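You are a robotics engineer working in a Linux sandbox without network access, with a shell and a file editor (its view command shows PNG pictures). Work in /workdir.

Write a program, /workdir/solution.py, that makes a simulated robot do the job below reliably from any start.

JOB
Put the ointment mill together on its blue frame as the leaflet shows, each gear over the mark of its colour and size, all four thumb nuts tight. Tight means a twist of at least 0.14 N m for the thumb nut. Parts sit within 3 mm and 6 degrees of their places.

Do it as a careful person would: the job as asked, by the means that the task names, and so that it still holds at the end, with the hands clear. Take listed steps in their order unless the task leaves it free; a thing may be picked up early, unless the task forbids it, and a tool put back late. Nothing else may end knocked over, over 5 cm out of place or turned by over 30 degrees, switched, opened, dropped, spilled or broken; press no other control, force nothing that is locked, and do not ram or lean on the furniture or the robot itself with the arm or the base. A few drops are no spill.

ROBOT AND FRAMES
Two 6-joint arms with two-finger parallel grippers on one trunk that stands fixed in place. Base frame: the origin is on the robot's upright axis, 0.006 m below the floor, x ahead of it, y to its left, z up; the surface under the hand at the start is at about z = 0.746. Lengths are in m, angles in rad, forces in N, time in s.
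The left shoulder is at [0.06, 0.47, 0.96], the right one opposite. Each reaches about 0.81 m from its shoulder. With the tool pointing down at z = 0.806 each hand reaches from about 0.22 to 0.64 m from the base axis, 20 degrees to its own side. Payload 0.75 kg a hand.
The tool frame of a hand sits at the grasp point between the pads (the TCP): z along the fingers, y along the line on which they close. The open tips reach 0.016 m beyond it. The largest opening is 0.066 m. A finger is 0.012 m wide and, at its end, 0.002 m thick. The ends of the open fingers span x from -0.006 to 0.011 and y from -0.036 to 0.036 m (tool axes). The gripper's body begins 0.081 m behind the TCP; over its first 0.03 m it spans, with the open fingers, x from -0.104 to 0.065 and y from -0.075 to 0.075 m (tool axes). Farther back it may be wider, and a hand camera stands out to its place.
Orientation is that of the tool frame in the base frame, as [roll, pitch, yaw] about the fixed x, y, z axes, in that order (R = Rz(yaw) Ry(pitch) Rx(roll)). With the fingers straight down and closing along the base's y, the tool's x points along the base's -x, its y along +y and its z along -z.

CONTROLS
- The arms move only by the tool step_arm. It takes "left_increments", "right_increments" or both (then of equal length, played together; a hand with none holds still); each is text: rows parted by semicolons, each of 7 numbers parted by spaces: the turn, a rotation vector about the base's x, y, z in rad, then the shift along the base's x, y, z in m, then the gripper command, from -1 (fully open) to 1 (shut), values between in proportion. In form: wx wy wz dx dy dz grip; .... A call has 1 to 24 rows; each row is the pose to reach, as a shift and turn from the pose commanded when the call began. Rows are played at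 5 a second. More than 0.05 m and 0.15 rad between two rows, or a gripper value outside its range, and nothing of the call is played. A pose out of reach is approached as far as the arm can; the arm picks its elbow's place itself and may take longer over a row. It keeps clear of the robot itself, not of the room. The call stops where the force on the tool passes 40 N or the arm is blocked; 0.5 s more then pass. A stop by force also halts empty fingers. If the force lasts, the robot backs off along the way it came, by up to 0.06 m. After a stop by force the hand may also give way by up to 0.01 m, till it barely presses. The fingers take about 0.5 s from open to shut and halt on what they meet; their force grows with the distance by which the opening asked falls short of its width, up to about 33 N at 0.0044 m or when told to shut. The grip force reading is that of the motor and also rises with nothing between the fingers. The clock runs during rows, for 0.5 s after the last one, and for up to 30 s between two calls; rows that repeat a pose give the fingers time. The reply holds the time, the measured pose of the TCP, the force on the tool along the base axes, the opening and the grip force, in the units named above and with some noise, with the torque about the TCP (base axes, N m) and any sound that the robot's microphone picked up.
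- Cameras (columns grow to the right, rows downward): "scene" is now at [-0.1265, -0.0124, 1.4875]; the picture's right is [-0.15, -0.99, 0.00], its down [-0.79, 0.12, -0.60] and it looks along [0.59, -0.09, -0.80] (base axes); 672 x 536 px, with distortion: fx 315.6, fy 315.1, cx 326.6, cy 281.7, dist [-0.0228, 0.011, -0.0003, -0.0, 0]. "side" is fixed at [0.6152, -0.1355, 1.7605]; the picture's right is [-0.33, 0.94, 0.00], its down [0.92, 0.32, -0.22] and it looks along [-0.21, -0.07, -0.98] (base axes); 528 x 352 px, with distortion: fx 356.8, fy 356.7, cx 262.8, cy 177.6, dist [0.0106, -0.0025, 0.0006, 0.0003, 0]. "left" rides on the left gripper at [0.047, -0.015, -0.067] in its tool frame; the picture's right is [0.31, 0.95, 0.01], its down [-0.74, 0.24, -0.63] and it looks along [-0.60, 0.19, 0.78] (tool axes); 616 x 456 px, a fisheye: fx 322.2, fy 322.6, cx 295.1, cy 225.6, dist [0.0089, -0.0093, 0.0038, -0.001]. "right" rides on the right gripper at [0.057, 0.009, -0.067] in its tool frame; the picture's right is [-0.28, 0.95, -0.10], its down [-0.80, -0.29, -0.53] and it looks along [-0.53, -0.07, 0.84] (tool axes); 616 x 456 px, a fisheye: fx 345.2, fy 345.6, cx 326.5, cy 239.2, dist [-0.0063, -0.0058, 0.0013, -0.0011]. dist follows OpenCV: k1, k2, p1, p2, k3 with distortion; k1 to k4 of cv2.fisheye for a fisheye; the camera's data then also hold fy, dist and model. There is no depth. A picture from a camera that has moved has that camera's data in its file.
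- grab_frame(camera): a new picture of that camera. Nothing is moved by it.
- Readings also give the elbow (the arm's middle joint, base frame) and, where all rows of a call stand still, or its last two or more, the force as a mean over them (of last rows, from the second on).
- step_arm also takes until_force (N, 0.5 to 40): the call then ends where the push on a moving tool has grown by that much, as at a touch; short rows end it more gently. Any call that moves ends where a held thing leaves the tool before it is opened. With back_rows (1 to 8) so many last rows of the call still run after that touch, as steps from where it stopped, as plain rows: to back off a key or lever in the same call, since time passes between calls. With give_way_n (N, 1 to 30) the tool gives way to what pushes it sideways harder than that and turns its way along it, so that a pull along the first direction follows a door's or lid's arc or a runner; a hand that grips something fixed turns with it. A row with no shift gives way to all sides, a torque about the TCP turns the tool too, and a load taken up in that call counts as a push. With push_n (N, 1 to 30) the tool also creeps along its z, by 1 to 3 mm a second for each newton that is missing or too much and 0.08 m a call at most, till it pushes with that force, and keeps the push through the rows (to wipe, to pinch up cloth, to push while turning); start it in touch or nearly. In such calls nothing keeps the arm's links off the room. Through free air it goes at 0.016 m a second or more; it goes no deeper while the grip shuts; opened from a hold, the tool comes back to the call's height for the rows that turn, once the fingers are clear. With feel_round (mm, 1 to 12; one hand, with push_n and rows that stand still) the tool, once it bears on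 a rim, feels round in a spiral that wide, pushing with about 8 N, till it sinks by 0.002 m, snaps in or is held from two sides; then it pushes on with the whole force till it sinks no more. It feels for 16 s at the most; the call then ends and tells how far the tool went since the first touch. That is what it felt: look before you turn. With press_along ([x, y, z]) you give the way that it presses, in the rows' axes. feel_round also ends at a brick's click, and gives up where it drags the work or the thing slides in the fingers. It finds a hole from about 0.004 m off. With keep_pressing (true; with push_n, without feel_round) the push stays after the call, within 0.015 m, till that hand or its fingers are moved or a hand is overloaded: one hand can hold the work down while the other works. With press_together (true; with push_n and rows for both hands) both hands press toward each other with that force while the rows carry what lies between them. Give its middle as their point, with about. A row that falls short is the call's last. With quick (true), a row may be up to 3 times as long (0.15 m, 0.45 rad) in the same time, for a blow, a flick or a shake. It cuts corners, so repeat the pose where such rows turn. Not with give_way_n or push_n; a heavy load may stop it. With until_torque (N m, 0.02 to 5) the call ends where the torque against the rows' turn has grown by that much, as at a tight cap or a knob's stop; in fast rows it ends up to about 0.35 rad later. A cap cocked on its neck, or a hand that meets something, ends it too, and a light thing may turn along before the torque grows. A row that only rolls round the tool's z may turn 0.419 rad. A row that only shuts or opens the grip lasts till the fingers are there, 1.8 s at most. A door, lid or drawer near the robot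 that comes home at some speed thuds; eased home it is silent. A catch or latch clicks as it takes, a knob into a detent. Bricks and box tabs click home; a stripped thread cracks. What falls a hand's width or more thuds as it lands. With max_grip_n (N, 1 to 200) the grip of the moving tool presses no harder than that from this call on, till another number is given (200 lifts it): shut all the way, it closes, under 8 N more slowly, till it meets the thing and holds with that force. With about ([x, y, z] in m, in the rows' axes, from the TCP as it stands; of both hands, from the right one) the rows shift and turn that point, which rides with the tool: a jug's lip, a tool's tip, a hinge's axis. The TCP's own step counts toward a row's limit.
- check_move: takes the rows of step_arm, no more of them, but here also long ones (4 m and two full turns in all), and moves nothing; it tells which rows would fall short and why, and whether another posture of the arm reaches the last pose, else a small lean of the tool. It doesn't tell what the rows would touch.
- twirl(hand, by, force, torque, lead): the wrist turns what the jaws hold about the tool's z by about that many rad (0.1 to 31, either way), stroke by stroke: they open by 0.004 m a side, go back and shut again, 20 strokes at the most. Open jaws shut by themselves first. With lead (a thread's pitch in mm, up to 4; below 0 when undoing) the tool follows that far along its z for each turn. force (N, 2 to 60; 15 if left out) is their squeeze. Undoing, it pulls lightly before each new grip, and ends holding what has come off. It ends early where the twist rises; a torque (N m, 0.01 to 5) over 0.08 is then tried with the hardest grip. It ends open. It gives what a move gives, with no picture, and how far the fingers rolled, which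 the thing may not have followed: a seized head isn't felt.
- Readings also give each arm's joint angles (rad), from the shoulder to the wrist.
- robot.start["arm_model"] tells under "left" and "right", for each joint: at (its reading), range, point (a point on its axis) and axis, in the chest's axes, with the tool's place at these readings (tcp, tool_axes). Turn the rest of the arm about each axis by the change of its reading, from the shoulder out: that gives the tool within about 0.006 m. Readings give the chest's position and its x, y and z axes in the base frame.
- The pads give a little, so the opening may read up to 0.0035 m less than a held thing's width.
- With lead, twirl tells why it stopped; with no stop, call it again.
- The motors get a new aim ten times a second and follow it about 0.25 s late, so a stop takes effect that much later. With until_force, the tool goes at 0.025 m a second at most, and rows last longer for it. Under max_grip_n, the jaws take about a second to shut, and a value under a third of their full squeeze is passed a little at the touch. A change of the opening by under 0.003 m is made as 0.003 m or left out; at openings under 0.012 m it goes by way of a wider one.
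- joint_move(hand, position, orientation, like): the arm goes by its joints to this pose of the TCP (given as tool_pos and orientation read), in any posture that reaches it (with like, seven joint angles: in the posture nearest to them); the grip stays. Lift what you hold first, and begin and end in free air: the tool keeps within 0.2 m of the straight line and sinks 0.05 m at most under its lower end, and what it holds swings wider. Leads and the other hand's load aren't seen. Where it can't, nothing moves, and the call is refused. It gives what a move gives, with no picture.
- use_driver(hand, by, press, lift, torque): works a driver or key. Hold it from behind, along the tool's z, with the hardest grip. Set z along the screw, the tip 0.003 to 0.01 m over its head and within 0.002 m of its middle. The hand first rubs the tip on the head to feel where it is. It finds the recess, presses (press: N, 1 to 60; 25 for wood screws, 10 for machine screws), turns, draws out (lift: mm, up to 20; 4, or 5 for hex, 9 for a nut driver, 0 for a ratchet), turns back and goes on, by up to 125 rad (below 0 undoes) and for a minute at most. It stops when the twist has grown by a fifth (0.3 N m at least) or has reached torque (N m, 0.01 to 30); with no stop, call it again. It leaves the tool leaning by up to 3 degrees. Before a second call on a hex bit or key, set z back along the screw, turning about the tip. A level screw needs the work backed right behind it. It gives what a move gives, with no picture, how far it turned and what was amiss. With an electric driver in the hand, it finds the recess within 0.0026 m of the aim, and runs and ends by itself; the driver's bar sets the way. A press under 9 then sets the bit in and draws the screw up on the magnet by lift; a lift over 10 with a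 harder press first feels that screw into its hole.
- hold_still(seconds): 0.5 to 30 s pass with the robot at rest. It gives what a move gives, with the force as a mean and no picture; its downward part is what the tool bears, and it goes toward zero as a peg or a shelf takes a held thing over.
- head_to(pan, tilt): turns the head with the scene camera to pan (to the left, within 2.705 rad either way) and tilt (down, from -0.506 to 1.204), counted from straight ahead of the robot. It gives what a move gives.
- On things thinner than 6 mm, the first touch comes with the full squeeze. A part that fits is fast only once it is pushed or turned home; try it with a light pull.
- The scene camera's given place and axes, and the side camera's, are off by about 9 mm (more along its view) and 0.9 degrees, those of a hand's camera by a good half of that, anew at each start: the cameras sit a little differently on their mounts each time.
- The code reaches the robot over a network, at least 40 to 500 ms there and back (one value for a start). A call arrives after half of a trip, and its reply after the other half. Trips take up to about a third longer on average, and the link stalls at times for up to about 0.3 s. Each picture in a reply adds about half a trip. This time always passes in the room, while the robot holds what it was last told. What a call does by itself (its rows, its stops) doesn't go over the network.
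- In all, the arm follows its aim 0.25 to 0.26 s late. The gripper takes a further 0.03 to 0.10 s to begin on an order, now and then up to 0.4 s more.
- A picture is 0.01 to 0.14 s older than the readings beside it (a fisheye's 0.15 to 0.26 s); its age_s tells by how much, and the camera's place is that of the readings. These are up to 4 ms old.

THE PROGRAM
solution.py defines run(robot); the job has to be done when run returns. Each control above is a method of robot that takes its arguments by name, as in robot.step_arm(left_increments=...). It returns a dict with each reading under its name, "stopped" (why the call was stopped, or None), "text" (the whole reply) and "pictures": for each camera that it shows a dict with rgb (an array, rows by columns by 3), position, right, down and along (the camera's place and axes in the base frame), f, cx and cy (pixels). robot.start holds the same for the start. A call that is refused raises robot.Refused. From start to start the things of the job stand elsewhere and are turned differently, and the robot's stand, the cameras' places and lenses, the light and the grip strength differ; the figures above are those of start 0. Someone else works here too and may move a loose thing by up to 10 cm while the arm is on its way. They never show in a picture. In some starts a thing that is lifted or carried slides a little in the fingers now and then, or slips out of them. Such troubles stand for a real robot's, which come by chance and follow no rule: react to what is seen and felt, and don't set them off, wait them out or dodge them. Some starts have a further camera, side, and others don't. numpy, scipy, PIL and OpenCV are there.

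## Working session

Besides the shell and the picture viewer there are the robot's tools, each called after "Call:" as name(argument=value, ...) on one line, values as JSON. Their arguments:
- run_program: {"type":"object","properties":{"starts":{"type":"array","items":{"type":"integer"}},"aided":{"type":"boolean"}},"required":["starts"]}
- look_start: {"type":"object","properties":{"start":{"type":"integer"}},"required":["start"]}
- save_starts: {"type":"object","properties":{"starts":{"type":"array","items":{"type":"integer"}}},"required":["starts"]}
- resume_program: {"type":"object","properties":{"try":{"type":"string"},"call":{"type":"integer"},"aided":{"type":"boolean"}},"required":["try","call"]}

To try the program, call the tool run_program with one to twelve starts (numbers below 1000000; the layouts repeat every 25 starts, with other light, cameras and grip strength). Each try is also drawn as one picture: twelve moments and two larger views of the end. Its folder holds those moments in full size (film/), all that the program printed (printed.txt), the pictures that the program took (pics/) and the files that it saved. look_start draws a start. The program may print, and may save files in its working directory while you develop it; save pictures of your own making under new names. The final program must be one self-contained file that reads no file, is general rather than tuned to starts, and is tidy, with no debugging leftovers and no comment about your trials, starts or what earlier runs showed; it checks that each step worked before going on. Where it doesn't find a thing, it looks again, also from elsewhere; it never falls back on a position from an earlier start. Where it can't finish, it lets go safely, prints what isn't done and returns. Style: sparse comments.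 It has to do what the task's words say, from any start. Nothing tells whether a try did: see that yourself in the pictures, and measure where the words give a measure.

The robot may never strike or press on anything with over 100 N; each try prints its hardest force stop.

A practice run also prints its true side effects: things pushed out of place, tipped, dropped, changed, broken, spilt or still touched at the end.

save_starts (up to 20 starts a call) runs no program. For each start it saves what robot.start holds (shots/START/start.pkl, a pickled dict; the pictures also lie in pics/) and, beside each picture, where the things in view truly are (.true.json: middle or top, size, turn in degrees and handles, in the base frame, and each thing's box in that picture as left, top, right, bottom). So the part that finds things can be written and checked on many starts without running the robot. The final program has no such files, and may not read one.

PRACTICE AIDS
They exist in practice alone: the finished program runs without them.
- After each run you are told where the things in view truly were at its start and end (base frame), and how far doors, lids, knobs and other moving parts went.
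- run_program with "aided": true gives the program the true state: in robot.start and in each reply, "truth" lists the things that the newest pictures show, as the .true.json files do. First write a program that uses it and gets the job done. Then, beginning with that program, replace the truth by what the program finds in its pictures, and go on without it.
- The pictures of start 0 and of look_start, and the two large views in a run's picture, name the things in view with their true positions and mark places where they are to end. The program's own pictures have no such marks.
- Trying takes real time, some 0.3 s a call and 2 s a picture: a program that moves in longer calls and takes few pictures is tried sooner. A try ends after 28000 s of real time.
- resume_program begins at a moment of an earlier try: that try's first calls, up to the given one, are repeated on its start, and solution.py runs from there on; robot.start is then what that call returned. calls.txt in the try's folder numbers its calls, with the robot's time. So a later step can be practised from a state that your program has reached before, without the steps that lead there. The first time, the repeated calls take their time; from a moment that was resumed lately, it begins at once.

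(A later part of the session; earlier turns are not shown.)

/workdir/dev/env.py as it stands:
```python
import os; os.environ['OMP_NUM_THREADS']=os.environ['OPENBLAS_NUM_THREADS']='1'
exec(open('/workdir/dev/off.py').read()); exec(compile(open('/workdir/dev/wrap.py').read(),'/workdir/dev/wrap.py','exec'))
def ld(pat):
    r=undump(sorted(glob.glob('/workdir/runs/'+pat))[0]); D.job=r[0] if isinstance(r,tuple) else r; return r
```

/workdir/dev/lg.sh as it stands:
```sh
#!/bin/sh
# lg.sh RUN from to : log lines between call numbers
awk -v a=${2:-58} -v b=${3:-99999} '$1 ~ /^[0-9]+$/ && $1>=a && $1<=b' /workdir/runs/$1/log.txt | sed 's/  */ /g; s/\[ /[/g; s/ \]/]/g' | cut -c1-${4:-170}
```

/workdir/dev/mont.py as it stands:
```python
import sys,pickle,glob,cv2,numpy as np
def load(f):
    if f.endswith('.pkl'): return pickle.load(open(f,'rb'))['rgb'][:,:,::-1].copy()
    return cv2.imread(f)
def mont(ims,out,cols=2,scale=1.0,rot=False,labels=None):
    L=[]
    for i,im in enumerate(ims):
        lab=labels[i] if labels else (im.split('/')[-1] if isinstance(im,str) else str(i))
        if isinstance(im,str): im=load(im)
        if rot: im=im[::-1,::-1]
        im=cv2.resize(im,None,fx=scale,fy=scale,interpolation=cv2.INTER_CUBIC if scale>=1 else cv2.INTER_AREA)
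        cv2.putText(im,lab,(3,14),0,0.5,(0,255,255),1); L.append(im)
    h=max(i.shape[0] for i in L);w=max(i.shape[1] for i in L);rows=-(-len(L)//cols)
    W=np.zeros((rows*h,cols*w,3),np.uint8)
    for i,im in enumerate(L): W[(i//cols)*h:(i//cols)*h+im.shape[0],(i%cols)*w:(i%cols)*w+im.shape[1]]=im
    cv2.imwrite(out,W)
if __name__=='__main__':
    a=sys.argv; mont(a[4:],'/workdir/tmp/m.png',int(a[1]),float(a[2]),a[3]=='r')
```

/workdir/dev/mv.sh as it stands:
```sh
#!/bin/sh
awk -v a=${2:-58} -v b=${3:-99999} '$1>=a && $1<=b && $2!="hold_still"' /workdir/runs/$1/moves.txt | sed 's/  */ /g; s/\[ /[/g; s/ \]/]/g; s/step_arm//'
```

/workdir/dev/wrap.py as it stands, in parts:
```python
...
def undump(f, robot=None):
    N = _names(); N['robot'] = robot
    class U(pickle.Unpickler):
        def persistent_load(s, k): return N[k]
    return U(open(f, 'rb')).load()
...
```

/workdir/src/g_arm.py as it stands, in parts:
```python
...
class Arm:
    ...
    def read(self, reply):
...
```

```bash
cd /workdir && grep "!! twirl" runs/013_start14/log.txt;  dev/mv.sh 013_start14 868; dev/lg.sh 013_start14 150 999 130 | grep "install\|sink\|misfit\|jiggle\|TROUB\|!!\|release" | cut -c1-120
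```

```text
 872  1161  !! twirl the arm has no room for the strokes 
 875  1224  !! twirl None 
 878  1275  !! twirl the arm has no room for the strokes 
868  r [403.2 -71.7 894.2] F[-0.7 -1.3 3.1] o40.0 d[-1.5 1.6 3.4 -0.3 -0.5 -6.7 -200.1]
869  r [403. -71.9 891.9] F[-5.3 -6.6 0.7] o40.0 d[0.2 -1.6 -1.4 0.9 0.2 -0.3 -200.1]
870  r [403.3 -72.2 890.9] F[-8.3 -9.7 -1.] o40.0 d[1.4 -2.4 -1.2 1. 0.4 1.9 -200.1]
871  r [404.2 -71.4 893.6] F[-10.4 -11.5 -1.1] o40.0 d[1.4 -1.1 -0.9 0.8 0.7 2.8 -200.1]
872 twirl r [404.2 -72.2 894.] F[-7.9 -11. 0.5] o24.2
875 twirl r [407.1 -69.4 882.5] F[0.9 1.1 2.9] o65.4
878 twirl r [405.2 -68.4 882.8] F[1.9 2. 0.] o23.6
881  r [406.1 -72.2 921.1] F[-0.5 0.5 -6.6] o21.7 d[0.7 0.4 4.5 0.8 -0.2 51.6 284.8]
 183 301 =sink 6 [1.2 -1.3 13.8 -0.3 -0.4 -0.3] lead [-5.9 -0.9 -11.3] F [-4.4 7.2 14.4]
 183 301 jiggle left 0.0025
 192 313 =sink 8 [0.6 -1. -0. -0.3 -0.4 -0.2] lead [-6.5 0.6 -13.3] F [-6.3 10.8 7.6]
 195 314 misfit drive roller 0.31 [0.8 0.3 0.1 0.9 -0.2 -0.2]
 195 314 release drive roller <left c0.2 lean17 drop0> frame [338.7 -11.7 824.3]@-92
 201 322 misfit drive roller 0.36 [0.9 0.4 0.2 0. -0.2 -0.2]
 202 324 install feed roller (0,68,82,0)
 241 373 =sink 7 [-0.3 0.8 14.3 0.1 0.2 0.1] lead [2.8 -1.5 13.9] F [-10.7 13. 0.5]
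 244 375 misfit feed roller 0.36 [-0.8 -0.4 -0.3 -0.4 0.1 0.1]
 244 375 release feed roller <left c3.5 lean24 drop14> frame [375.3 -13. 824.5]@-92
 249 380 misfit feed roller 0.06 [0.1 -0.1 0. 0. 0.3 -0.]
 250 382 install outlet roller (0,-6,82,0)
 301 443 =sink 15 [-0.1 -1.1 0. -0.1 -0.6 -0.4] lead [2.9 3. 4.8] F [-3.2 11.5 7.5]
 304 445 misfit outlet roller 0.42 [1.1 -0.2 0.2 0.5 0.1 -0.2]
 304 445 release outlet roller <left c1.3 lean43 drop0> frame [302.2 -10.5 824.4]@-92
 310 451 misfit outlet roller 0.37 [0.8 -0.5 0.2 -0.2 0.1 -0.1]
 311 453 install pot (0,-87.4000,12,0)
 353 506 =sink 6 [-0.1 0.2 1. -0.1 -0.2 0.1] lead [0.1 0.5 3.9] F [-1.2 4.9 8.9]
 356 507 misfit pot 0.48 [0.1 0.5 1.2 -0.1 0.3 0.1]
 356 507 release pot <left c0.1 lean0 drop0> frame [221.9 -8.2 755.2]@108
 362 514 misfit pot 0.45 [0.8 0.4 0.9 -0.4 0. 0.]
 363 516 install chute (0,-43,12,0)
 409 575 =sink 9 [-0.6 2.1 -0.6 0.5 -0.2 0.2] lead [-3.8 -2.6 -12.3] F [-2.5 -6.8 8.5]
 412 576 misfit chute 0.49 [-0.5 -0. 1.2 1.4 -1.2 -0.5]
 412 576 release chute <right c0.4 lean20 drop0> frame [265.6 -8.5 755.2]@-92
 418 584 misfit chute 0.27 [-0.5 0.1 0.5 0.3 0.1 -0.5]
 419 586 install guard (-87,31,12,180)
 467 651 =sink 11 [1.5 0.9 -0. 0.3 -0.5 0.1] lead [-4.2 -0.4 -1.3] F [4.5 14.1 8.4]
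 470 652 misfit guard 0.65 [1.7 -0.4 -0.1 0.2 -0.6 0.2]
 470 652 release guard <right c1.7 lean32 drop0> frame [341.6 74.1 755.5]@88
 476 659 misfit guard 0.37 [0.9 -0.2 -0.4 0.3 -0.1 -0.2]
 477 661 install guard (87,31,12,0)
 513 710 =sink 7 [5.6 5.1 10.7 0.3 -0.1 -0.2] lead [-2.9 0.7 -5.8] F [-4. -4.8 12.1]
 513 710 jiggle right 0.0025
 514 714 jiggle right 0.0040
 517 719 misfit guard 5.27 [-5.6 7.2 10.9 -0.1 0.3 -0.3]
 538 740 =sink 6 [2.4 3.1 10.8 0.3 -0.1 -0.1] lead [-1.9 1. -5.] F [-7.7 -9. 7.2]
 538 740 jiggle right 0.0025
 539 744 jiggle right 0.0040
 542 750 misfit guard 4.96 [-5.2 4.9 11.3 0.1 0.7 -0.6]
 563 770 =sink 9 [4.2 4.2 11.5 0.8 -0.6 0.1] lead [-2.7 0.5 -2.9] F [1.8 3.1 10.8]
 563 770 jiggle right 0.0025
 564 774 jiggle right 0.0040
 567 779 misfit guard 5.06 [-5.5 4.6 11.6 0.1 1.2 -0.3]
 591 802 =sink 11 [0.3 0.7 0.3 0.4 -0.2 -0.1] lead [-3. 2.4 -4.2] F [-4.4 -4.8 7.5]
 593 803 misfit guard 0.28 [0. 0.7 -0.2 0.4 0.1 -0.2]
 593 803 release guard <right c0.0 lean0 drop0> frame [335.4 -97.6 755.7]@-92
 598 810 misfit guard 0.10 [-0.1 -0.2 -0.2 0.1 0. -0.2]
 599 812 install clamp bar (-62,31,112,0)
 646 868 =sink 7 [1. 3.4 21.1 0.5 -0.5 0.] lead [-3.1 -1.3 -2.] F [4. 12.5 10.4]
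 646 868 jiggle right 0.0025
 647 872 jiggle right 0.0040
 657 884 =sink 9 [0.6 0.5 -0.8 0.2 -0.4 0.2] lead [-4.7 -0.3 -4.] F [0. 2.7 9.9]
 660 886 misfit clamp bar 0.36 [-0.4 0.9 -0. -0.1 0.7 0.]
 660 886 release clamp bar <right c1.0 lean24 drop0> frame [341.2 50.2 854.4]@-92
 666 892 misfit clamp bar 0.35 [-0.4 0.8 0.3 -0.2 0.1 -0.]
 667 895 install clamp bar (62,31,112,0)
 707 942 =sink 12 [0.5 0.4 -0.7 0.3 0.1 0.1] lead [-3.2 -0.6 -6.1] F [0.3 0.8 11.2]
 710 943 misfit clamp bar 0.38 [-0.4 0.9 -0.2 -0.3 0.4 -0.1]
 710 943 release clamp bar <right c1.1 lean0 drop0> frame [337.3 -71.8 854.3]@-92
 716 950 misfit clamp bar 0.41 [-0.7 0.9 0. -0.2 -0. -0.1]
 717 953 install thumb nut (62,100,133,0)
 769 1018 =sink 10 [0.4 0.1 -2.8 -0.3 -0.3 0.2] lead [-0.5 1.3 5.7] F [5.6 -6.5 8.5]
 772 1020 misfit thumb nut 1.02 [0. -0.3 -2.7 -1. -0.9 -0.]
 793 1041 =sink 5 [0.5 0.4 -3. -0.2 -0.2 -0.] lead [-0.4 1.5 11.1] F [9.6 -7.7 8.8]
 796 1043 misfit thumb nut 1.04 [0.1 -0.4 -2.8 -0.9 -1.5 -0.]
 816 1063 =sink 5 [1.9 -1.4 1.2 -0.5 -0.1 0.3] lead [-0.3 3.2 5.7] F [0.4 1. 8.]
 819 1064 misfit thumb nut 1.03 [-2.5 -0.6 1. -0.2 0.3 0.3]
 845 1090 =sink 12 [0.9 -0.1 0. -0.3 -0.1 0.3] lead [-0. 1.3 5.2] F [-0.9 2.5 7.9]
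 848 1091 misfit thumb nut 0.37 [-0.7 -0.6 0.4 -0. 0.7 0.3]
 848 1091 release thumb nut <left c0.6 lean30 drop0> frame [405.6 -75.1 875.1]@128
 854 1098 misfit thumb nut 0.84 [-0.1 0.1 -2.3 -0.2 -0.1 -0.]
 872 1161 !! twirl the arm has no room for the strokes 
 875 1224 !! twirl None 
 878 1275 !! twirl the arm has no room for the strokes 
```

```bash
cd /workdir && sed -n 870,880p runs/013_start14/calls.txt | cut -c1-200; dev/lg.sh 013_start14 488 520 190; dev/mv.sh 013_start14 498 514;  dev/lg.sh 013_start14 855 872 190; cat > tmp/t.py <<'EOF'
exec(open('/workdir/dev/env.py').read())
np.set_printoptions(precision=2)
fs=sorted(glob.glob(f'/workdir/runs/013_start14/st/*track*'))
job,a,k=undump(fs[-1]); print(job.arms[1].q); print(ld('013_start14/end.pkl').arms[1].q)
EOF
python3 tmp/t.py; python3 dev/mont.py 3 0.5 n $(ls runs/013_start14/ov/* | tail -6)
```

```text
870 1119.4 s step_arm
871 1120.3 s step_arm
872 1161.4 s twirl
873 1162.6 s hold_still
874 1162.8 s grab_frame
875 1224.3 s twirl
876 1225.5 s hold_still
877 1225.9 s grab_frame
878 1275.0 s twirl
879 1276.2 s hold_still
880 1276.4 s grab_frame
 488 677 =settle True 1 [0.6 -0.4 0.9 -0.1 0.1 -0.1] lead [-3.6 0. -1.2]
 489 678 =set_grip right 0.00 5.30
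 492 681 =track guard 0.69 ['0.81/33', 'p1.00'] moved [0.6 0.3 -0.2 0.2 -0.3 -0.2] vs truth [-3.5 0.6 0.1] yaw -94/-93 tilt 2/1
 492 681 fit_in guard <right c0.0 lean0 drop0> (87,31,12,0)
 494 688 =travel right [338.6 -115.1 900.1]@62 [2.9 -0.3 10.2 -1. 1.1 -0.8]
 494 688 =vantage left [183.1 -91.7 931.8]@0
 495 693 =travel left [330. 450. 1060.]@0 [2.4 -4. -1.7 0.4 0.6 -0.4]
 497 694 =follow_mill True ['0.78/423'] [-0.3 0.4 0.6 0. -0. 0.2] vs truth [-1. 0.6 0.8] yaw -92/-91 tilt 0/0
 497 694 =track guard 0.67 ['0.78/34', 'p1.00'] moved [-1.2 0.2 0.6 -0. 0.5 -0.3] vs truth [-2.6 1.4 0.4] yaw -93/-92 tilt 2/1
 497 694 insert guard <right c0.0 lean0 drop0> . (right)
 498 696 =settle True 1 [0.4 -0.2 -1.4 -0.5 0.5 -0.7] lead [-3.1 0.1 2.2]
 500 697 =follow_mill True ['0.76/308'] [-0.4 0. 0. 0. -0. 0.1] vs truth [-1.2 0.5 0.8] yaw -92/-91 tilt 0/0
 500 697 =track guard 0.67 ['0.79/34', 'p1.00'] moved [0.1 -0. 0.1 -0. -0.1 0.1] vs truth [-2.1 1.3 0.5] yaw -93/-92 tilt 1/1
 506 704 =settle False 6 [-1.9 0. 0.8 -0.5 0.7 -0.1] lead [-0.1 3.2 4.9]
 513 710 =sink 7 [5.6 5.1 10.7 0.3 -0.1 -0.2] lead [-2.9 0.7 -5.8] F [-4. -4.8 12.1]
 513 710 jiggle right 0.0025
 514 714 jiggle right 0.0040
 517 719 =follow_mill True ['0.82/245'] [0.2 0.2 -0.1 0. -0. 0.1] vs truth [-1.1 0.4 0.7] yaw -92/-91 tilt 0/0
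 517 719 =track guard 0.68 ['0.80/34', 'p1.00'] moved [-1. -0.4 0.3 -0.2 0.6 0.1] vs truth [-1.9 0.9 0.1] yaw -92/-91 tilt 0/0
 517 719 misfit guard 5.27 [-5.6 7.2 10.9 -0.1 0.3 -0.3]
498  r [339.4 -99.7 891.1] F[1.2 0.8 3.7] o5.3 d[12.3 -21.1 13.5 -1.3 13.1 -18.1 1000.]
501  r [339.6 -99.8 890.1] F[1.8 1.6 3.7] o5.3 d[0.1 -1.4 9.2 -0.7 -0. -1.4 1000.]
502  r [339.5 -99.8 890.1] F[2.8 2.1 2.6] o5.3 d[1. 0.4 7.1 -0.8 0.2 -0.9 1000.]
503  r [338.3 -100.2 887.8] F[3.5 3.7 2.5] o5.3 d[1.1 0.2 -2. -0.7 0.2 -0.9 1000.]
504  r [338.2 -100.4 887.1] F[1.3 1.8 0.6] o5.3 d[1.1 0.1 -3.4 0.3 0.6 1. 1000.]
505  r [336.1 -101.1 887.1] F[-5.5 -6. -2.9] o5.3 d[1.2 1.4 -3.4 0.3 0.7 1.7 1000.]
506  r [337.4 -99.5 889.6] F[-7. -7.9 -3.7] o5.3 d[6.2 -8.8 -2.2 2.6 1.5 1.8 1000.]
507  r [340.2 -97.8 889.6] F[2.8 3.4 1.] o5.3 d[3.4 -5.1 -0. 0.6 -0.5 -2.1 1000.]
508  r [340.4 -97.7 889.1] F[3.3 4.4 1.4] o5.3 d[0.3 0.2 -0.8 -0.1 -0.4 -2.1 1000.]
509  r [340.9 -97.2 887.9] F[-1.6 -1.4 2.] o5.3 d[-0.5 1. -0.7 0.3 0.2 -2. 1000.]
510  r [341. -97.1 887.6] F[-2.2 -0.6 3.4] o5.3 d[-1.2 1.8 0.9 0.6 0.6 -2. 1000.]
511  r [343.3 -97.5 886.1] F[-6.9 -9.3 3.7] o5.3 d[-1.2 1.8 0.8 0.1 0.1 -2. 1000.]
512  r [343.3 -96.7 886.2] F[-8.1 -10. 6.1] o5.3 d[-1.7 0.1 2.9 1.4 0.5 -2. 1000.]
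513  r [343.3 -96.2 886.2] F[-4. -4.8 12.1] o5.3 d[-2.1 -0.2 2. 0.3 0.3 -2. 1000.]
514  r [344.1 -94.7 886.2] F[-2.7 -3.7 9.2] o5.3 d[0. 0. 0. 0. 0. 0. 1000.]
 855 1100 CHECKPOINT step9
 855 1100 tighten thumb nut
 855 1100 =best_carry thumb nut <right c0.0 lean0 drop0>
 855 1100 reach_for thumb nut <right c0.0 lean0 drop0>
 856 1105 =travel left [330. 450. 1060.]@0 [2.5 -3.7 -5.1 0.5 0.5 0.2]
 857 1108 =travel right [405.6 -75.3 941.5]@84 [0.2 -3.8 9.6 -1.6 0.9 -1.2]
 859 1109 =track thumb nut 0.75 ['0.83/62', 'p1.00'] moved [-0.5 1.2 0.5 -0.3 0.4 0.] vs truth [-1.9 1. 1.3] yaw 128/-82 tilt 0/0
 861 1112 =settle True 2 [-0.4 -0.1 -1.5 -0.1 0.1 0.1] lead [-4.1 1.1 0.5]
 863 1113 =track thumb nut 0.69 ['0.76/63', 'p0.97'] moved [-0.2 0.3 0.2 -0. 0.1 0.] vs truth [-2.1 1.2 1.5] yaw 128/-82 tilt 0/0
 865 1115 =settle True 2 [-0.3 -0.3 -0.7 -0.1 0.1 0.1] lead [-4.2 1.2 0.7]
 867 1117 =settle False 2 [0.4 0.6 -0.1 0.1 -0.2 -0.3] lead [-4.9 0.7 -0.2]
 871 1120 =settle False 4 [-0.1 0. -0.2 -0.3 0.2 0.2] lead [-2.1 2. 5.6]
 872 1161 !! twirl the arm has no room for the strokes 
[0.84 0.83 0.9  0.04 1.39 0.16]
[0.84 0.87 0.82 0.04 1.48 2.57]
```

View /workdir/tmp/m.png

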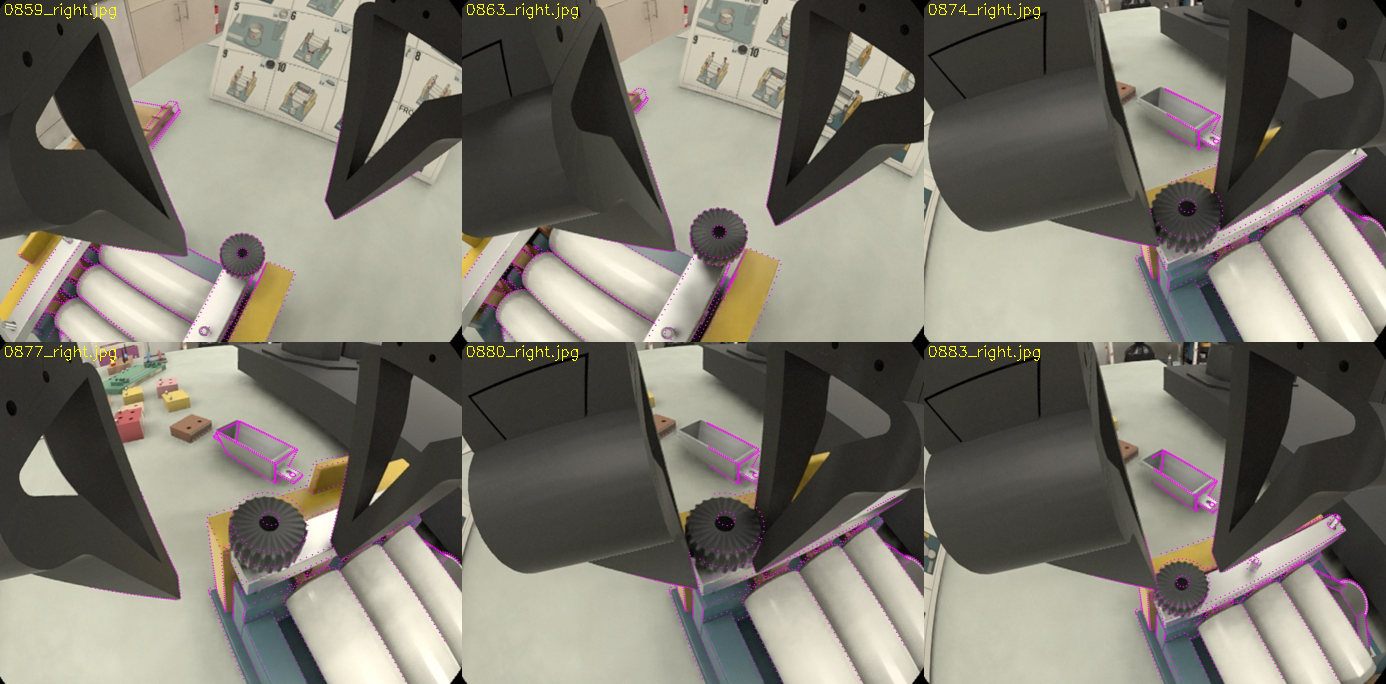

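```bash
cd /workdir
cat dev/e5.py; ls runs/008_start0; for r in 22 8 13; do grep "!!\|TROUBLE" runs/013_start$r/log.txt | cut -c1-130; done; dev/mv.sh 013_start22 198; dev/mv.sh 013_start8 190;
```

```text
import pickle, time, os
class Rig:
    def __init__(self, robot):
        self.robot, self.belief = robot, Belief()
        self.arms = {name: Arm(self, name) for name in HANDS}
    def picture(self, name, reply=None):
        return reply["pictures"][name]
    def call(self, control, **arguments):
        reply = getattr(self.robot, control)(**arguments); self.last=reply
        for arm in self.arms.values(): arm.read(reply)
        return reply
def camera_pose(picture):
    u, _, vt = np.linalg.svd(np.array([picture["right"], picture["down"], picture["along"]]).T)
    return pose(picture["position"], u @ vt)
def run(robot):
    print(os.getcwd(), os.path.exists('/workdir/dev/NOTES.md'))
    rig=Rig(robot); log=[]
    l,r=rig.arms['left'],rig.arms['right']
    for a in (l,r): a.follow([a.solve(pose((0.33,0.45*a.side,1.06),DOWN))],rest=2)
    a=l if robot.start['left_tool_pos'][0]*1e4%2<1 else r
    q0=a.solve(pose((0.33,-0.03,0.95),rot(-EZ*a.side*0.6)@DOWN))
    a.follow([q0],rest=2)
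    def play(tag,Q):
        rep=a.play(Q); log.append((tag,a.aim-q0,a.q-q0,np.array(rep[a.name+'_joint angles']),a.force,rep['time_s']))
    for i in range(8): play('hold',[q0])
    st=np.array([1,3,1.5,1.5,1.5,1.5])*1e-3
    for k in list(range(1,11))+list(range(9,-17,-1))+list(range(-15,8)): play('tri',[q0+st*k])
    rng=np.random.default_rng(0)
    A=np.array([4,20,8,7,7,7])*1e-3
    for i in range(14):
        q=q0+rng.uniform(-1,1,6)*0.005
        play('dither',[q+A*s for s in (1,1,-0.9,-0.9,.8,.8,-.7,-.7,.6,.6,-.5,-.5,.4,.4,0)])
    for i in range(14):
        q=q0+rng.uniform(-1,1,6)*0.005
        play('fast',[q+A*1.3*(-1)**k*(1-k/14) for k in range(11)]+[q])
    pickle.dump((a.name,q0,log),open('log.pkl','wb'))
calls.txt
film
film.png
log.pkl
pics
printed.txt
solution.py
 128   211   !! step_arm stopped in row 4 (left hand): the force on the tool passed its limit at 40 N (the readings are from after
 132   217   !! step_arm stopped in row 4 (left hand): the force on the tool passed its limit at 40 N (the readings are from after
 135   221   TROUBLE slide the frame is not where it was
 206   325    !! step_arm stopped in row 5 (left hand): the force on the tool passed its limit at 40 N (the readings are from afte
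 206   325    TROUBLE travel the left arm was stopped on its way
 197   380    !! step_arm stopped in row 4 (left hand): the force on the tool passed its limit at 40 N (the readings are from afte
 197   380    TROUBLE travel the left arm was stopped on its way
 207   396   !! step_arm stopped in row 4 (left hand): the force on the tool passed its limit at 40 N (the readings are from after
 435   670     TROUBLE sight the chute is not where it was
 515   772    TROUBLE insert the chute is not where it was
198  l [614.7 167.4 796.6] F[-2.1 0.1 1.7] o42.1 d[-2.3 -5.7 -2. 1.3 -0.3 0.1 -286.7]
199  l [614. 167.8 794.3] F[-7.6 3.8 4.6] o42.1 d[3.7 4.7 -1.6 0.1 0.5 -5.7 -286.7]
200  l [614. 169. 788.5] F[-18.5 8.5 1.6] o42.1 d[3. 2.7 -0.6 0.6 0.2 -3.4 -286.7]
201  l [614.6 168.3 789.4] F[-18.8 9.5 2.3] o42.1 d[-1.9 -0.6 0.8 0.6 -0.8 1.2 -286.7]
202  l [615.1 168.1 789.6] F[-3.7 2.4 0.3] o32.4 d[0. 0. 0. 0. 0. 0. 1000.]
203  l [609.8 172.5 811.6] F[1.9 -0.7 -9.9] o32.4 d[0.8 -0.5 4.6 0.4 0.1 51.3 1000.]
206  l [592.2 180.5 836.5] F[-15.9 9.1 -3.2] o32.4 d[11.2 1.5 189.1 -286.7 -189. 51.1 1000.]
190  l [646.1 218.8 795.3] F[-13.6 4.4 3.4] o44.6 d[0.8 -1.2 -0.1 2.3 -0.3 -8.3 -360.9]
191  l [648.3 218. 794.9] F[-16.8 6. 3.8] o44.6 d[-0.1 -2.4 1. 1.3 -0.3 -1. -360.9]
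192  l [648.6 217.9 794.5] F[10.8 -2.3 5.5] o35.2 d[0. 0. 0. 0. 0. 0. 1000.]
193  l [643.6 221.1 810.5] F[5.1 -1.1 -11.8] o35.2 d[-1.7 0.4 -3.1 -0.4 -0.5 48.6 1000.]
196  r [332.4 -446. 1064.3] F[2.4 0.7 -4.6] o31.7 d[-446.7 -487.1 1566.7 55.2 -359.5 161.2 37.8]
197  l [625. 225.5 808.2] F[-7.8 3.3 -1.5] o35.2 d[1. 78.8 -12.8 -313.8 -243.2 127.5 1000.]
```

```bash
cd /workdir && wc -l src/*.py dev/*.py && ls runs
```

```text
   110 src/a_geom.py
   157 src/b_shape.py
   225 src/c_models.py
   159 src/d_belief.py
   162 src/e_view.py
   156 src/f_fit.py
   273 src/g_arm.py
   134 src/h_world.py
   254 src/i_plan.py
   153 src/j_work.py
   190 src/k_hand.py
   113 src/l_job.py
    48 dev/base0.py
    46 dev/cal.py
    19 dev/e1.py
    43 dev/e2.py
    41 dev/e3.py
    49 dev/e4.py
    36 dev/e5.py
     9 dev/ed.py
     4 dev/env.py
    47 dev/fake.py
    35 dev/feas.py
    10 dev/fing.py
    83 dev/fitm.py
    12 dev/kin0.py
    28 dev/lay.py
    82 dev/models_p.py
    18 dev/mont.py
    22 dev/off.py
    10 dev/plot.py
     7 dev/s1.py
    50 dev/tri.py
   138 dev/wrap.py
  2923 total
003_start2
004_start0
005_start0
006_start0
007_start1
007_start13
007_start16
007_start2
007_start3
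007_start7
007_start8
007_start9
008_start0
008_start1
008_start2
010_start12
010_start21
010_start22
010_start5
011_start13
011_start16
011_start22
011_start8
012_start13
012_start16
012_start22
012_start8
013_start13
013_start14
013_start22
013_start8
```

```bash
cd /workdir && cat src/a_geom.py src/g_arm.py
```

```text
"""Assembles the ointment mill: fits 3D models of the parts to the pictures and steers each part home by sight."""
import contextlib
import copy
import itertools
from collections import namedtuple

import cv2
import numpy as np
from scipy.spatial import ConvexHull
from scipy.spatial.transform import Rotation

MM = 0.001
DEG = np.pi / 180
EX, EY, EZ = np.eye(3)
HANDS = ("left", "right")
OTHER = {"left": "right", "right": "left"}


class Trouble(Exception):
    """A step did not work."""


# ---------------------------------------------------------------- poses

def norm(v):
    return np.linalg.norm(v, axis=-1)


def unit(v):
    v = np.asarray(v, float)
    return v / np.maximum(norm(v), 1e-12)[..., None]


def capped(v, length):
    return v * min(1.0, length / max(norm(v), 1e-12))


def wrap(angle):
    return (angle + np.pi) % (2 * np.pi) - np.pi


def rot(vector):
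    return cv2.Rodrigues(np.asarray(vector, float))[0]


def rotvec(R):
    return Rotation.from_matrix(R[:3, :3]).as_rotvec()


def pose(p=(0, 0, 0), R=None):
    T = np.eye(4)
    T[:3, 3] = p
    if R is not None:
        T[:3, :3] = R
    return T


def flat_pose(x, y, z, yaw):
    return pose((x, y, z), rot(EZ * yaw))


def inv(T):
    return pose(-T[:3, :3].T @ T[:3, 3], T[:3, :3].T)


def apply(T, points):
    return np.asarray(points, float) @ T[:3, :3].T + T[:3, 3]


def shifted(T, d):
    return pose(T[:3, 3] + d, T[:3, :3])


def nudged(T, step):
    return pose(T[:3, 3] + step[:3], rot(step[3:]) @ T[:3, :3])


def turned(T, vector, point):
    R = rot(vector)
    return pose(point + R @ (T[:3, 3] - point), R @ T[:3, :3])


def gap(A, B):
    """The shift and turn that take pose B to pose A."""
    return np.r_[A[:3, 3] - B[:3, 3], rotvec(A[:3, :3] @ B[:3, :3].T)]


def line(A, B, spacing):
    """Poses from A, which is left out, to B."""
    step = gap(B, A)
    count = int(max(norm(step[:3]) / spacing, norm(step[3:]) / 0.1)) + 1
    return [nudged(A, step * (i + 1) / count) for i in range(count)]


def yaw_of(T):
    return np.arctan2(T[1, 0] - T[0, 1], T[0, 0] + T[1, 1])


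def tilt_of(T):
    return np.arccos(np.clip(T[2, 2], -1, 1))


def swing(a, b):
    """The shortest turn from direction a to direction b."""
    axis = np.cross(a, b)
    if norm(axis) < 1e-9:
        return np.zeros(3) if a @ b > 0 else np.pi * unit(np.cross(a, np.eye(3)[np.argmin(abs(a))]))
    return unit(axis) * np.arctan2(norm(axis), a @ b)


# ---------------------------------------------------------------- the arms

UPPER_ARM, FOREARM, WRIST = 0.3059, 0.3, 0.2
JOINTS = ((EZ, 0), (EY, UPPER_ARM), (EY, FOREARM), (EZ, 0), (EY, WRIST), (EZ, 0))
LOWEST = np.array([-2.0, -0.9, 0.16, -2.2, 0.1, -2.95])
HIGHEST = np.array([2.0, 1.405, 2.6, 2.2, 2.14, 2.95])
STIFFNESS, DRAG = 220, 7.5
DOWN = np.diag([-1.0, 1.0, -1.0])
WIDEST = 0.066
HOP = np.array([0, -0.036, 0, 0, 0, 0])
CARE = np.array([1, 1, 0.5, 0.04, 0.04, 0.06])


def links(shoulder, q):
    """The pose at the end of each link."""
    poses = [pose(shoulder)]
    for (axis, length), angle in zip(JOINTS, q):
        R = rot(axis * angle)
        poses.append(poses[-1] @ pose(R[:, 2] * length, R))
    return poses


def joints_for(shoulder, T, least_bend=0.0):
    """The joint angles for a pose, or for the nearest one at that height where the arm is too short."""
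    wrist = T[:3, 3] - WRIST * T[:3, 2] - shoulder
    longest = UPPER_ARM ** 2 + FOREARM ** 2 + 2 * UPPER_ARM * FOREARM * np.cos(least_bend)
    wrist[:2] = capped(wrist[:2], np.sqrt(max(longest - wrist[2] ** 2, 1e-4)))
    elbow = np.arccos(np.clip((wrist @ wrist - UPPER_ARM ** 2 - FOREARM ** 2) / (2 * UPPER_ARM * FOREARM), -1, 1))
    azimuth = np.arctan2(wrist[1], wrist[0])
    lift = np.arctan2(np.hypot(*wrist[:2]), wrist[2])
    lift -= np.arctan2(FOREARM * np.sin(elbow), UPPER_ARM + FOREARM * np.cos(elbow))
    M = (rot(EZ * azimuth) @ rot(EY * (lift + elbow))).T @ T[:3, :3]
    return np.array([azimuth, lift, elbow, np.arctan2(M[1, 2], M[0, 2]), np.arccos(np.clip(M[2, 2], -1, 1)),
                     np.arctan2(M[2, 1], -M[2, 0])])


def flipped(q):
    """The other posture of the wrist for the same pose."""
    return np.r_[q[:3], wrap(q[3] + np.pi), -q[4], wrap(q[5] + np.pi)]


class Posture:
    """Where the tool truly is at given joint readings, by the arm's estimated errors."""

    SPREAD = np.r_[[0.012] * 3, [0.04] * 3, [0.008] * 2, [0.005] * 2, [4 * MM] * 3, [0.002] * 2]

    def __init__(self, arm, q):
        self.arm, self.q = arm, q

    @staticmethod
    def bending(q):
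        """How the joints' zero errors and their sag under gravity enter the angles."""
        load = np.zeros((6, 4))
        level, upright = np.sin(q[1] + q[2]), np.cos(q[1] + q[2])
        load[1, 0] = 0.6 * np.sin(q[1]) + 0.4 * level - 0.8
        load[2, 1] = level - 0.9
        load[3, 2] = level * np.sin(q[3]) * np.sin(q[4])
        load[4, 3] = level * np.cos(q[3]) * np.cos(q[4]) + upright * np.sin(q[4])
        return np.c_[np.eye(6), load]

    def links(self):
        return links(self.arm.shoulder, self.q + self.bending(self.q) @ self.arm.errors.value[:10])

    @property
    def T(self):
        return self.arm.footing() @ self.links()[-1]

    def joint_twists(self):
        return np.array([twist_matrix(T)[:, 3:] @ axis for T, (axis, _) in zip(self.links(), JOINTS)]).T

    def twists(self):
        footing = twist_matrix(pose(self.arm.shoulder))[:, :5]
        return [(self.arm.errors, np.c_[self.joint_twists() @ self.bending(self.q), footing])]

    def slack(self):
        """How far the hand may still be from that, in its own axes."""
        joints = np.linalg.solve(twist_matrix(self.T), self.joint_twists()) * np.repeat([0.001, 0.002], 3)
        return np.c_[joints, np.diag(np.repeat([0.2 * MM, 0.0005], 3))]


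class Arm:
    """One arm: its readings, its estimated errors and its moves."""

    def __init__(self, rig, name):
        self.rig, self.name = rig, name
        self.side = 1 if name == "left" else -1
        self.shoulder = np.array([0.06, 0.47 * self.side, 0.96])
        self.parking = pose((0.33, 0.45 * self.side, 1.06), DOWN)
        self.errors = Numbers(np.zeros(len(Posture.SPREAD)))
        self.hand, self.q = Node(None, np.eye(4)), np.zeros(6)
        self.grip, self.idle, self.load, self.other, self.view = WIDEST, 4.0, None, None, None
        self.read(rig.robot.start)
        self.aim = self.q
        self.mount = Offset(inv(self.hand.T) @ camera_pose(rig.picture(name, rig.robot.start)))
        rig.belief.start(self.errors, Posture.SPREAD)
        rig.belief.start(self.mount, [4 * MM] * 3 + [0.4 * DEG] * 3)

    def read(self, reply):
        def value(key):
            return np.array(reply[f"{self.name}_{key}"], float)

        R = Rotation.from_euler("xyz", value("orientation")).as_matrix()
        q = joints_for(self.shoulder, pose(value("tool_pos"), R))
        q = flipped(q) if value("joint angles")[5] < 0 else q
        self.opening, self.force = float(value("opening")), value("wrist_force")
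        if norm(q - self.q) > 1e-4:
            keep, self.q = np.exp(-2 * norm(q - self.q)), q
            self.hand.parent = Posture(self, q)
            slack = self.hand.parent.slack() * (2 if self.load else 1)
            self.hand.offset = self.rig.belief.pass_on(self.hand.offset, keep, slack)

    def bodies(self):
        """The fingers, the palm and the forearm as they stand now."""
        hand = Node(self.hand.parent, self.hand.offset)
        return [*(Body("finger", FINGERS[side], hand, pose(EY * side * self.opening / 2)) for side in (-1, 1)),
                Body("palm", PALM, hand, np.eye(4)), Body("forearm", LINK, None, links(self.shoulder, self.q)[3])]

    def footing(self):
        errors = self.errors.value
        return shifted(turned(np.eye(4), np.r_[errors[13:], 0], self.shoulder), errors[10:13])

    def pose_at(self, q):
        return Posture(self, q).T @ self.hand.offset.value

    @property
    def aimed(self):
        return self.pose_at(self.aim)

    def solve(self, T, bend=LOWEST[2]):
        errors = self.errors.value[:10]
        true = joints_for(self.shoulder, inv(self.footing()) @ T @ inv(self.hand.offset.value), bend + errors[2])
        return true - Posture.bending(true - Posture.bending(true) @ errors) @ errors

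    def give(self, T):
        """How far a newton moves the hand up or down at this pose."""
        return norm(T[:2, 3] - self.shoulder[:2]) ** 2 / STIFFNESS

    def sag(self, T):
        """How far the rising hand trails its aim."""
        return (DRAG + (self.load.kind.weight if self.load else 0)) * self.give(T) + 2 * MM

    @staticmethod
    def room(q):
        """How far the joints are from their limits."""
        return min((q - LOWEST).min(), (HIGHEST - q).min())

    def rows(self, postures):
        """The text for step_arm that leads through these joint postures."""
        start, grip = links(self.shoulder, self.aim)[-1], 1 - 2 * self.grip / WIDEST
        rows = [np.r_[np.roll(gap(links(self.shoulder, q)[-1], start), 3), grip] for q in postures]
        return ";".join(" ".join(f"{x:.5f}" for x in row) for row in rows)

    def follow(self, waypoints, pace=0.04):
        """Goes through the postures at `pace` metres a row; false where the move was stopped."""
        postures = [self.aim]
        for q in np.clip(waypoints, LOWEST - 0.02, HIGHEST + 0.02):
            a = postures[-1]
            poses = [links(self.shoulder, between)[-1] for between in np.linspace(a, q, 7)]
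            steps = np.array([gap(B, A) for A, B in zip(poses, poses[1:])])
            count = int(6 * max(norm(steps[:, :3]).max() / pace, norm(steps[:, 3:]).max() / 0.135)) + 1
            postures += list(np.linspace(a, q, count + 1)[1:])
        return all(self.rig.play({self: postures[i:i + 24]}) for i in range(1, len(postures), 24))

    def way(self, shift, turn=(0, 0, 0), about=None, pace=0.012):
        """Postures that move the aim along a straight line."""
        start = self.aimed
        end = shifted(turned(start, turn, start[:3, 3] if about is None else about), shift)
        return [self.solve(T) for T in line(start, end, pace)]

    def glide(self, shift, pace=0.01):
        return self.follow(self.way(shift, pace=pace))

    def rise(self, shift):
        return self.glide(shift + EZ * (self.sag(self.hand.T) - (self.aimed - self.hand.T)[2, 3]), 0.009)

    def steer(self, step, about):
        """A small move. The shoulder has much play, so it either stands still or ends going down."""
        way = self.way(step[:3], step[3:], about)
        if way[-1][1] < self.aim[1]:
            slopes = np.linalg.solve(twist_matrix(pose(about)), self.hand.parent.joint_twists())
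            slopes, wanted = CARE[:, None] * slopes * (HOP == 0), CARE * step
            change = np.linalg.solve(slopes.T @ slopes + 2e-5 * np.eye(6), slopes.T @ wanted)
            hop = [q + HOP for q in [self.aim] + way + way[-1:]] + way[-1:]
            way = [self.aim + change] if norm(slopes @ change - wanted) < 0.9 * MM else hop
        shoulder, free = self.q[1], self.follow(way)
        if self.q[1] > shoulder + 0.006:
            self.idle += 0.5 * np.clip(self.pressure, -2, 2)
        return free

    @property
    def pressure(self):
        """How much harder the hand bears down than when it sinks through free air."""
        return self.force[2] - self.idle

    def settle(self, rider, target, within=0.6 * MM, tries=6):
        """Steers a pose that rides on the hand to the target."""
        for _ in range(tries):
            error = gap(target, rider.T)
            if (norm(error[:2]) < within and abs(error[2]) < within + 1.3 * MM
                    and norm(error[3:5]) < within / 0.06 + 0.01 and abs(error[5]) < within / 0.06):
                return True
            gain = 1.0 if norm(error[:2]) > 3 * MM else 0.8
            rise = error[2] + np.clip(-0.3 * error[2], 0, 1.2 * MM)
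            if not self.steer(np.r_[gain * error[:2], rise, 0.7 * error[3:]], rider.T[:3, 3]) or self.pressure > 12:
                raise Trouble(f"the {self.name} hand met something")
            if norm((self.aimed - self.hand.T)[:3, 3]) > 0.03:
                raise Trouble(f"the {self.name} hand can't get to its place")
        return False

    def ease(self):
        """In free air the aim can lie no farther from the readings than friction allows."""
        step = gap(self.aimed, self.hand.T)
        if norm(step[:2]) > 0.012 or abs(step[2] - 0.008) > 0.018 or norm(step[3:]) > 0.07:
            self.aim = self.solve(shifted(self.hand.T, EZ * 6 * MM))
            return False
        return True

    def relax(self):
        self.follow([self.q], 0.01)

        self.grip = opening
        self.rig.play({self: [self.aim] * 2})


class Rig:
    """The robot's controls and cameras."""

    def __init__(self, robot, belief):
        self.robot, self.belief, self.head, self.still = robot, belief, None, True
        self.arms = [Arm(self, name) for name in HANDS]
        self.arms[0].other, self.arms[1].other = self.arms[::-1]

    def call(self, control, **arguments):
        try:
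            reply = getattr(self.robot, control)(**arguments)
        except self.robot.Refused as refusal:
            raise Trouble(f"{control} was refused: {refusal}") from refusal
        self.still = control == "hold_still"
        for arm in self.arms:
            arm.read(reply)
        return reply

    def play(self, moves):
        """One call of step_arm through some postures for each arm; false where it was stopped."""
        stopped = self.call("step_arm", **{f"{arm.name}_increments": arm.rows(way) for arm, way in moves.items()})["stopped"]
        for arm, way in moves.items():
            arm.aim = arm.q if stopped else way[-1]
        return not stopped

    def picture(self, camera, reply=None):
        if reply is None or camera not in reply["pictures"]:
            if not self.still:
                self.call("hold_still", seconds=0.5)
            reply = self.robot.grab_frame(camera=camera)
        return reply["pictures"][camera]

    def look(self, arm):
        picture = self.picture(arm.name)
        fingers = arm.bodies()[:2]
        arm.view = View(picture, Node(fingers[0].parent, arm.mount), fingers + arm.other.bodies())
        return arm.view

    def turn_head(self, pan, tilt):
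        self.call("head_to", pan=pan, tilt=tilt)
        self.head = None

    def overview(self):
        picture = self.picture("scene")
        self.head = self.head or Node(None, camera_pose(picture))
        return View(picture, self.head, [body for arm in self.arms for body in arm.bodies()])
```

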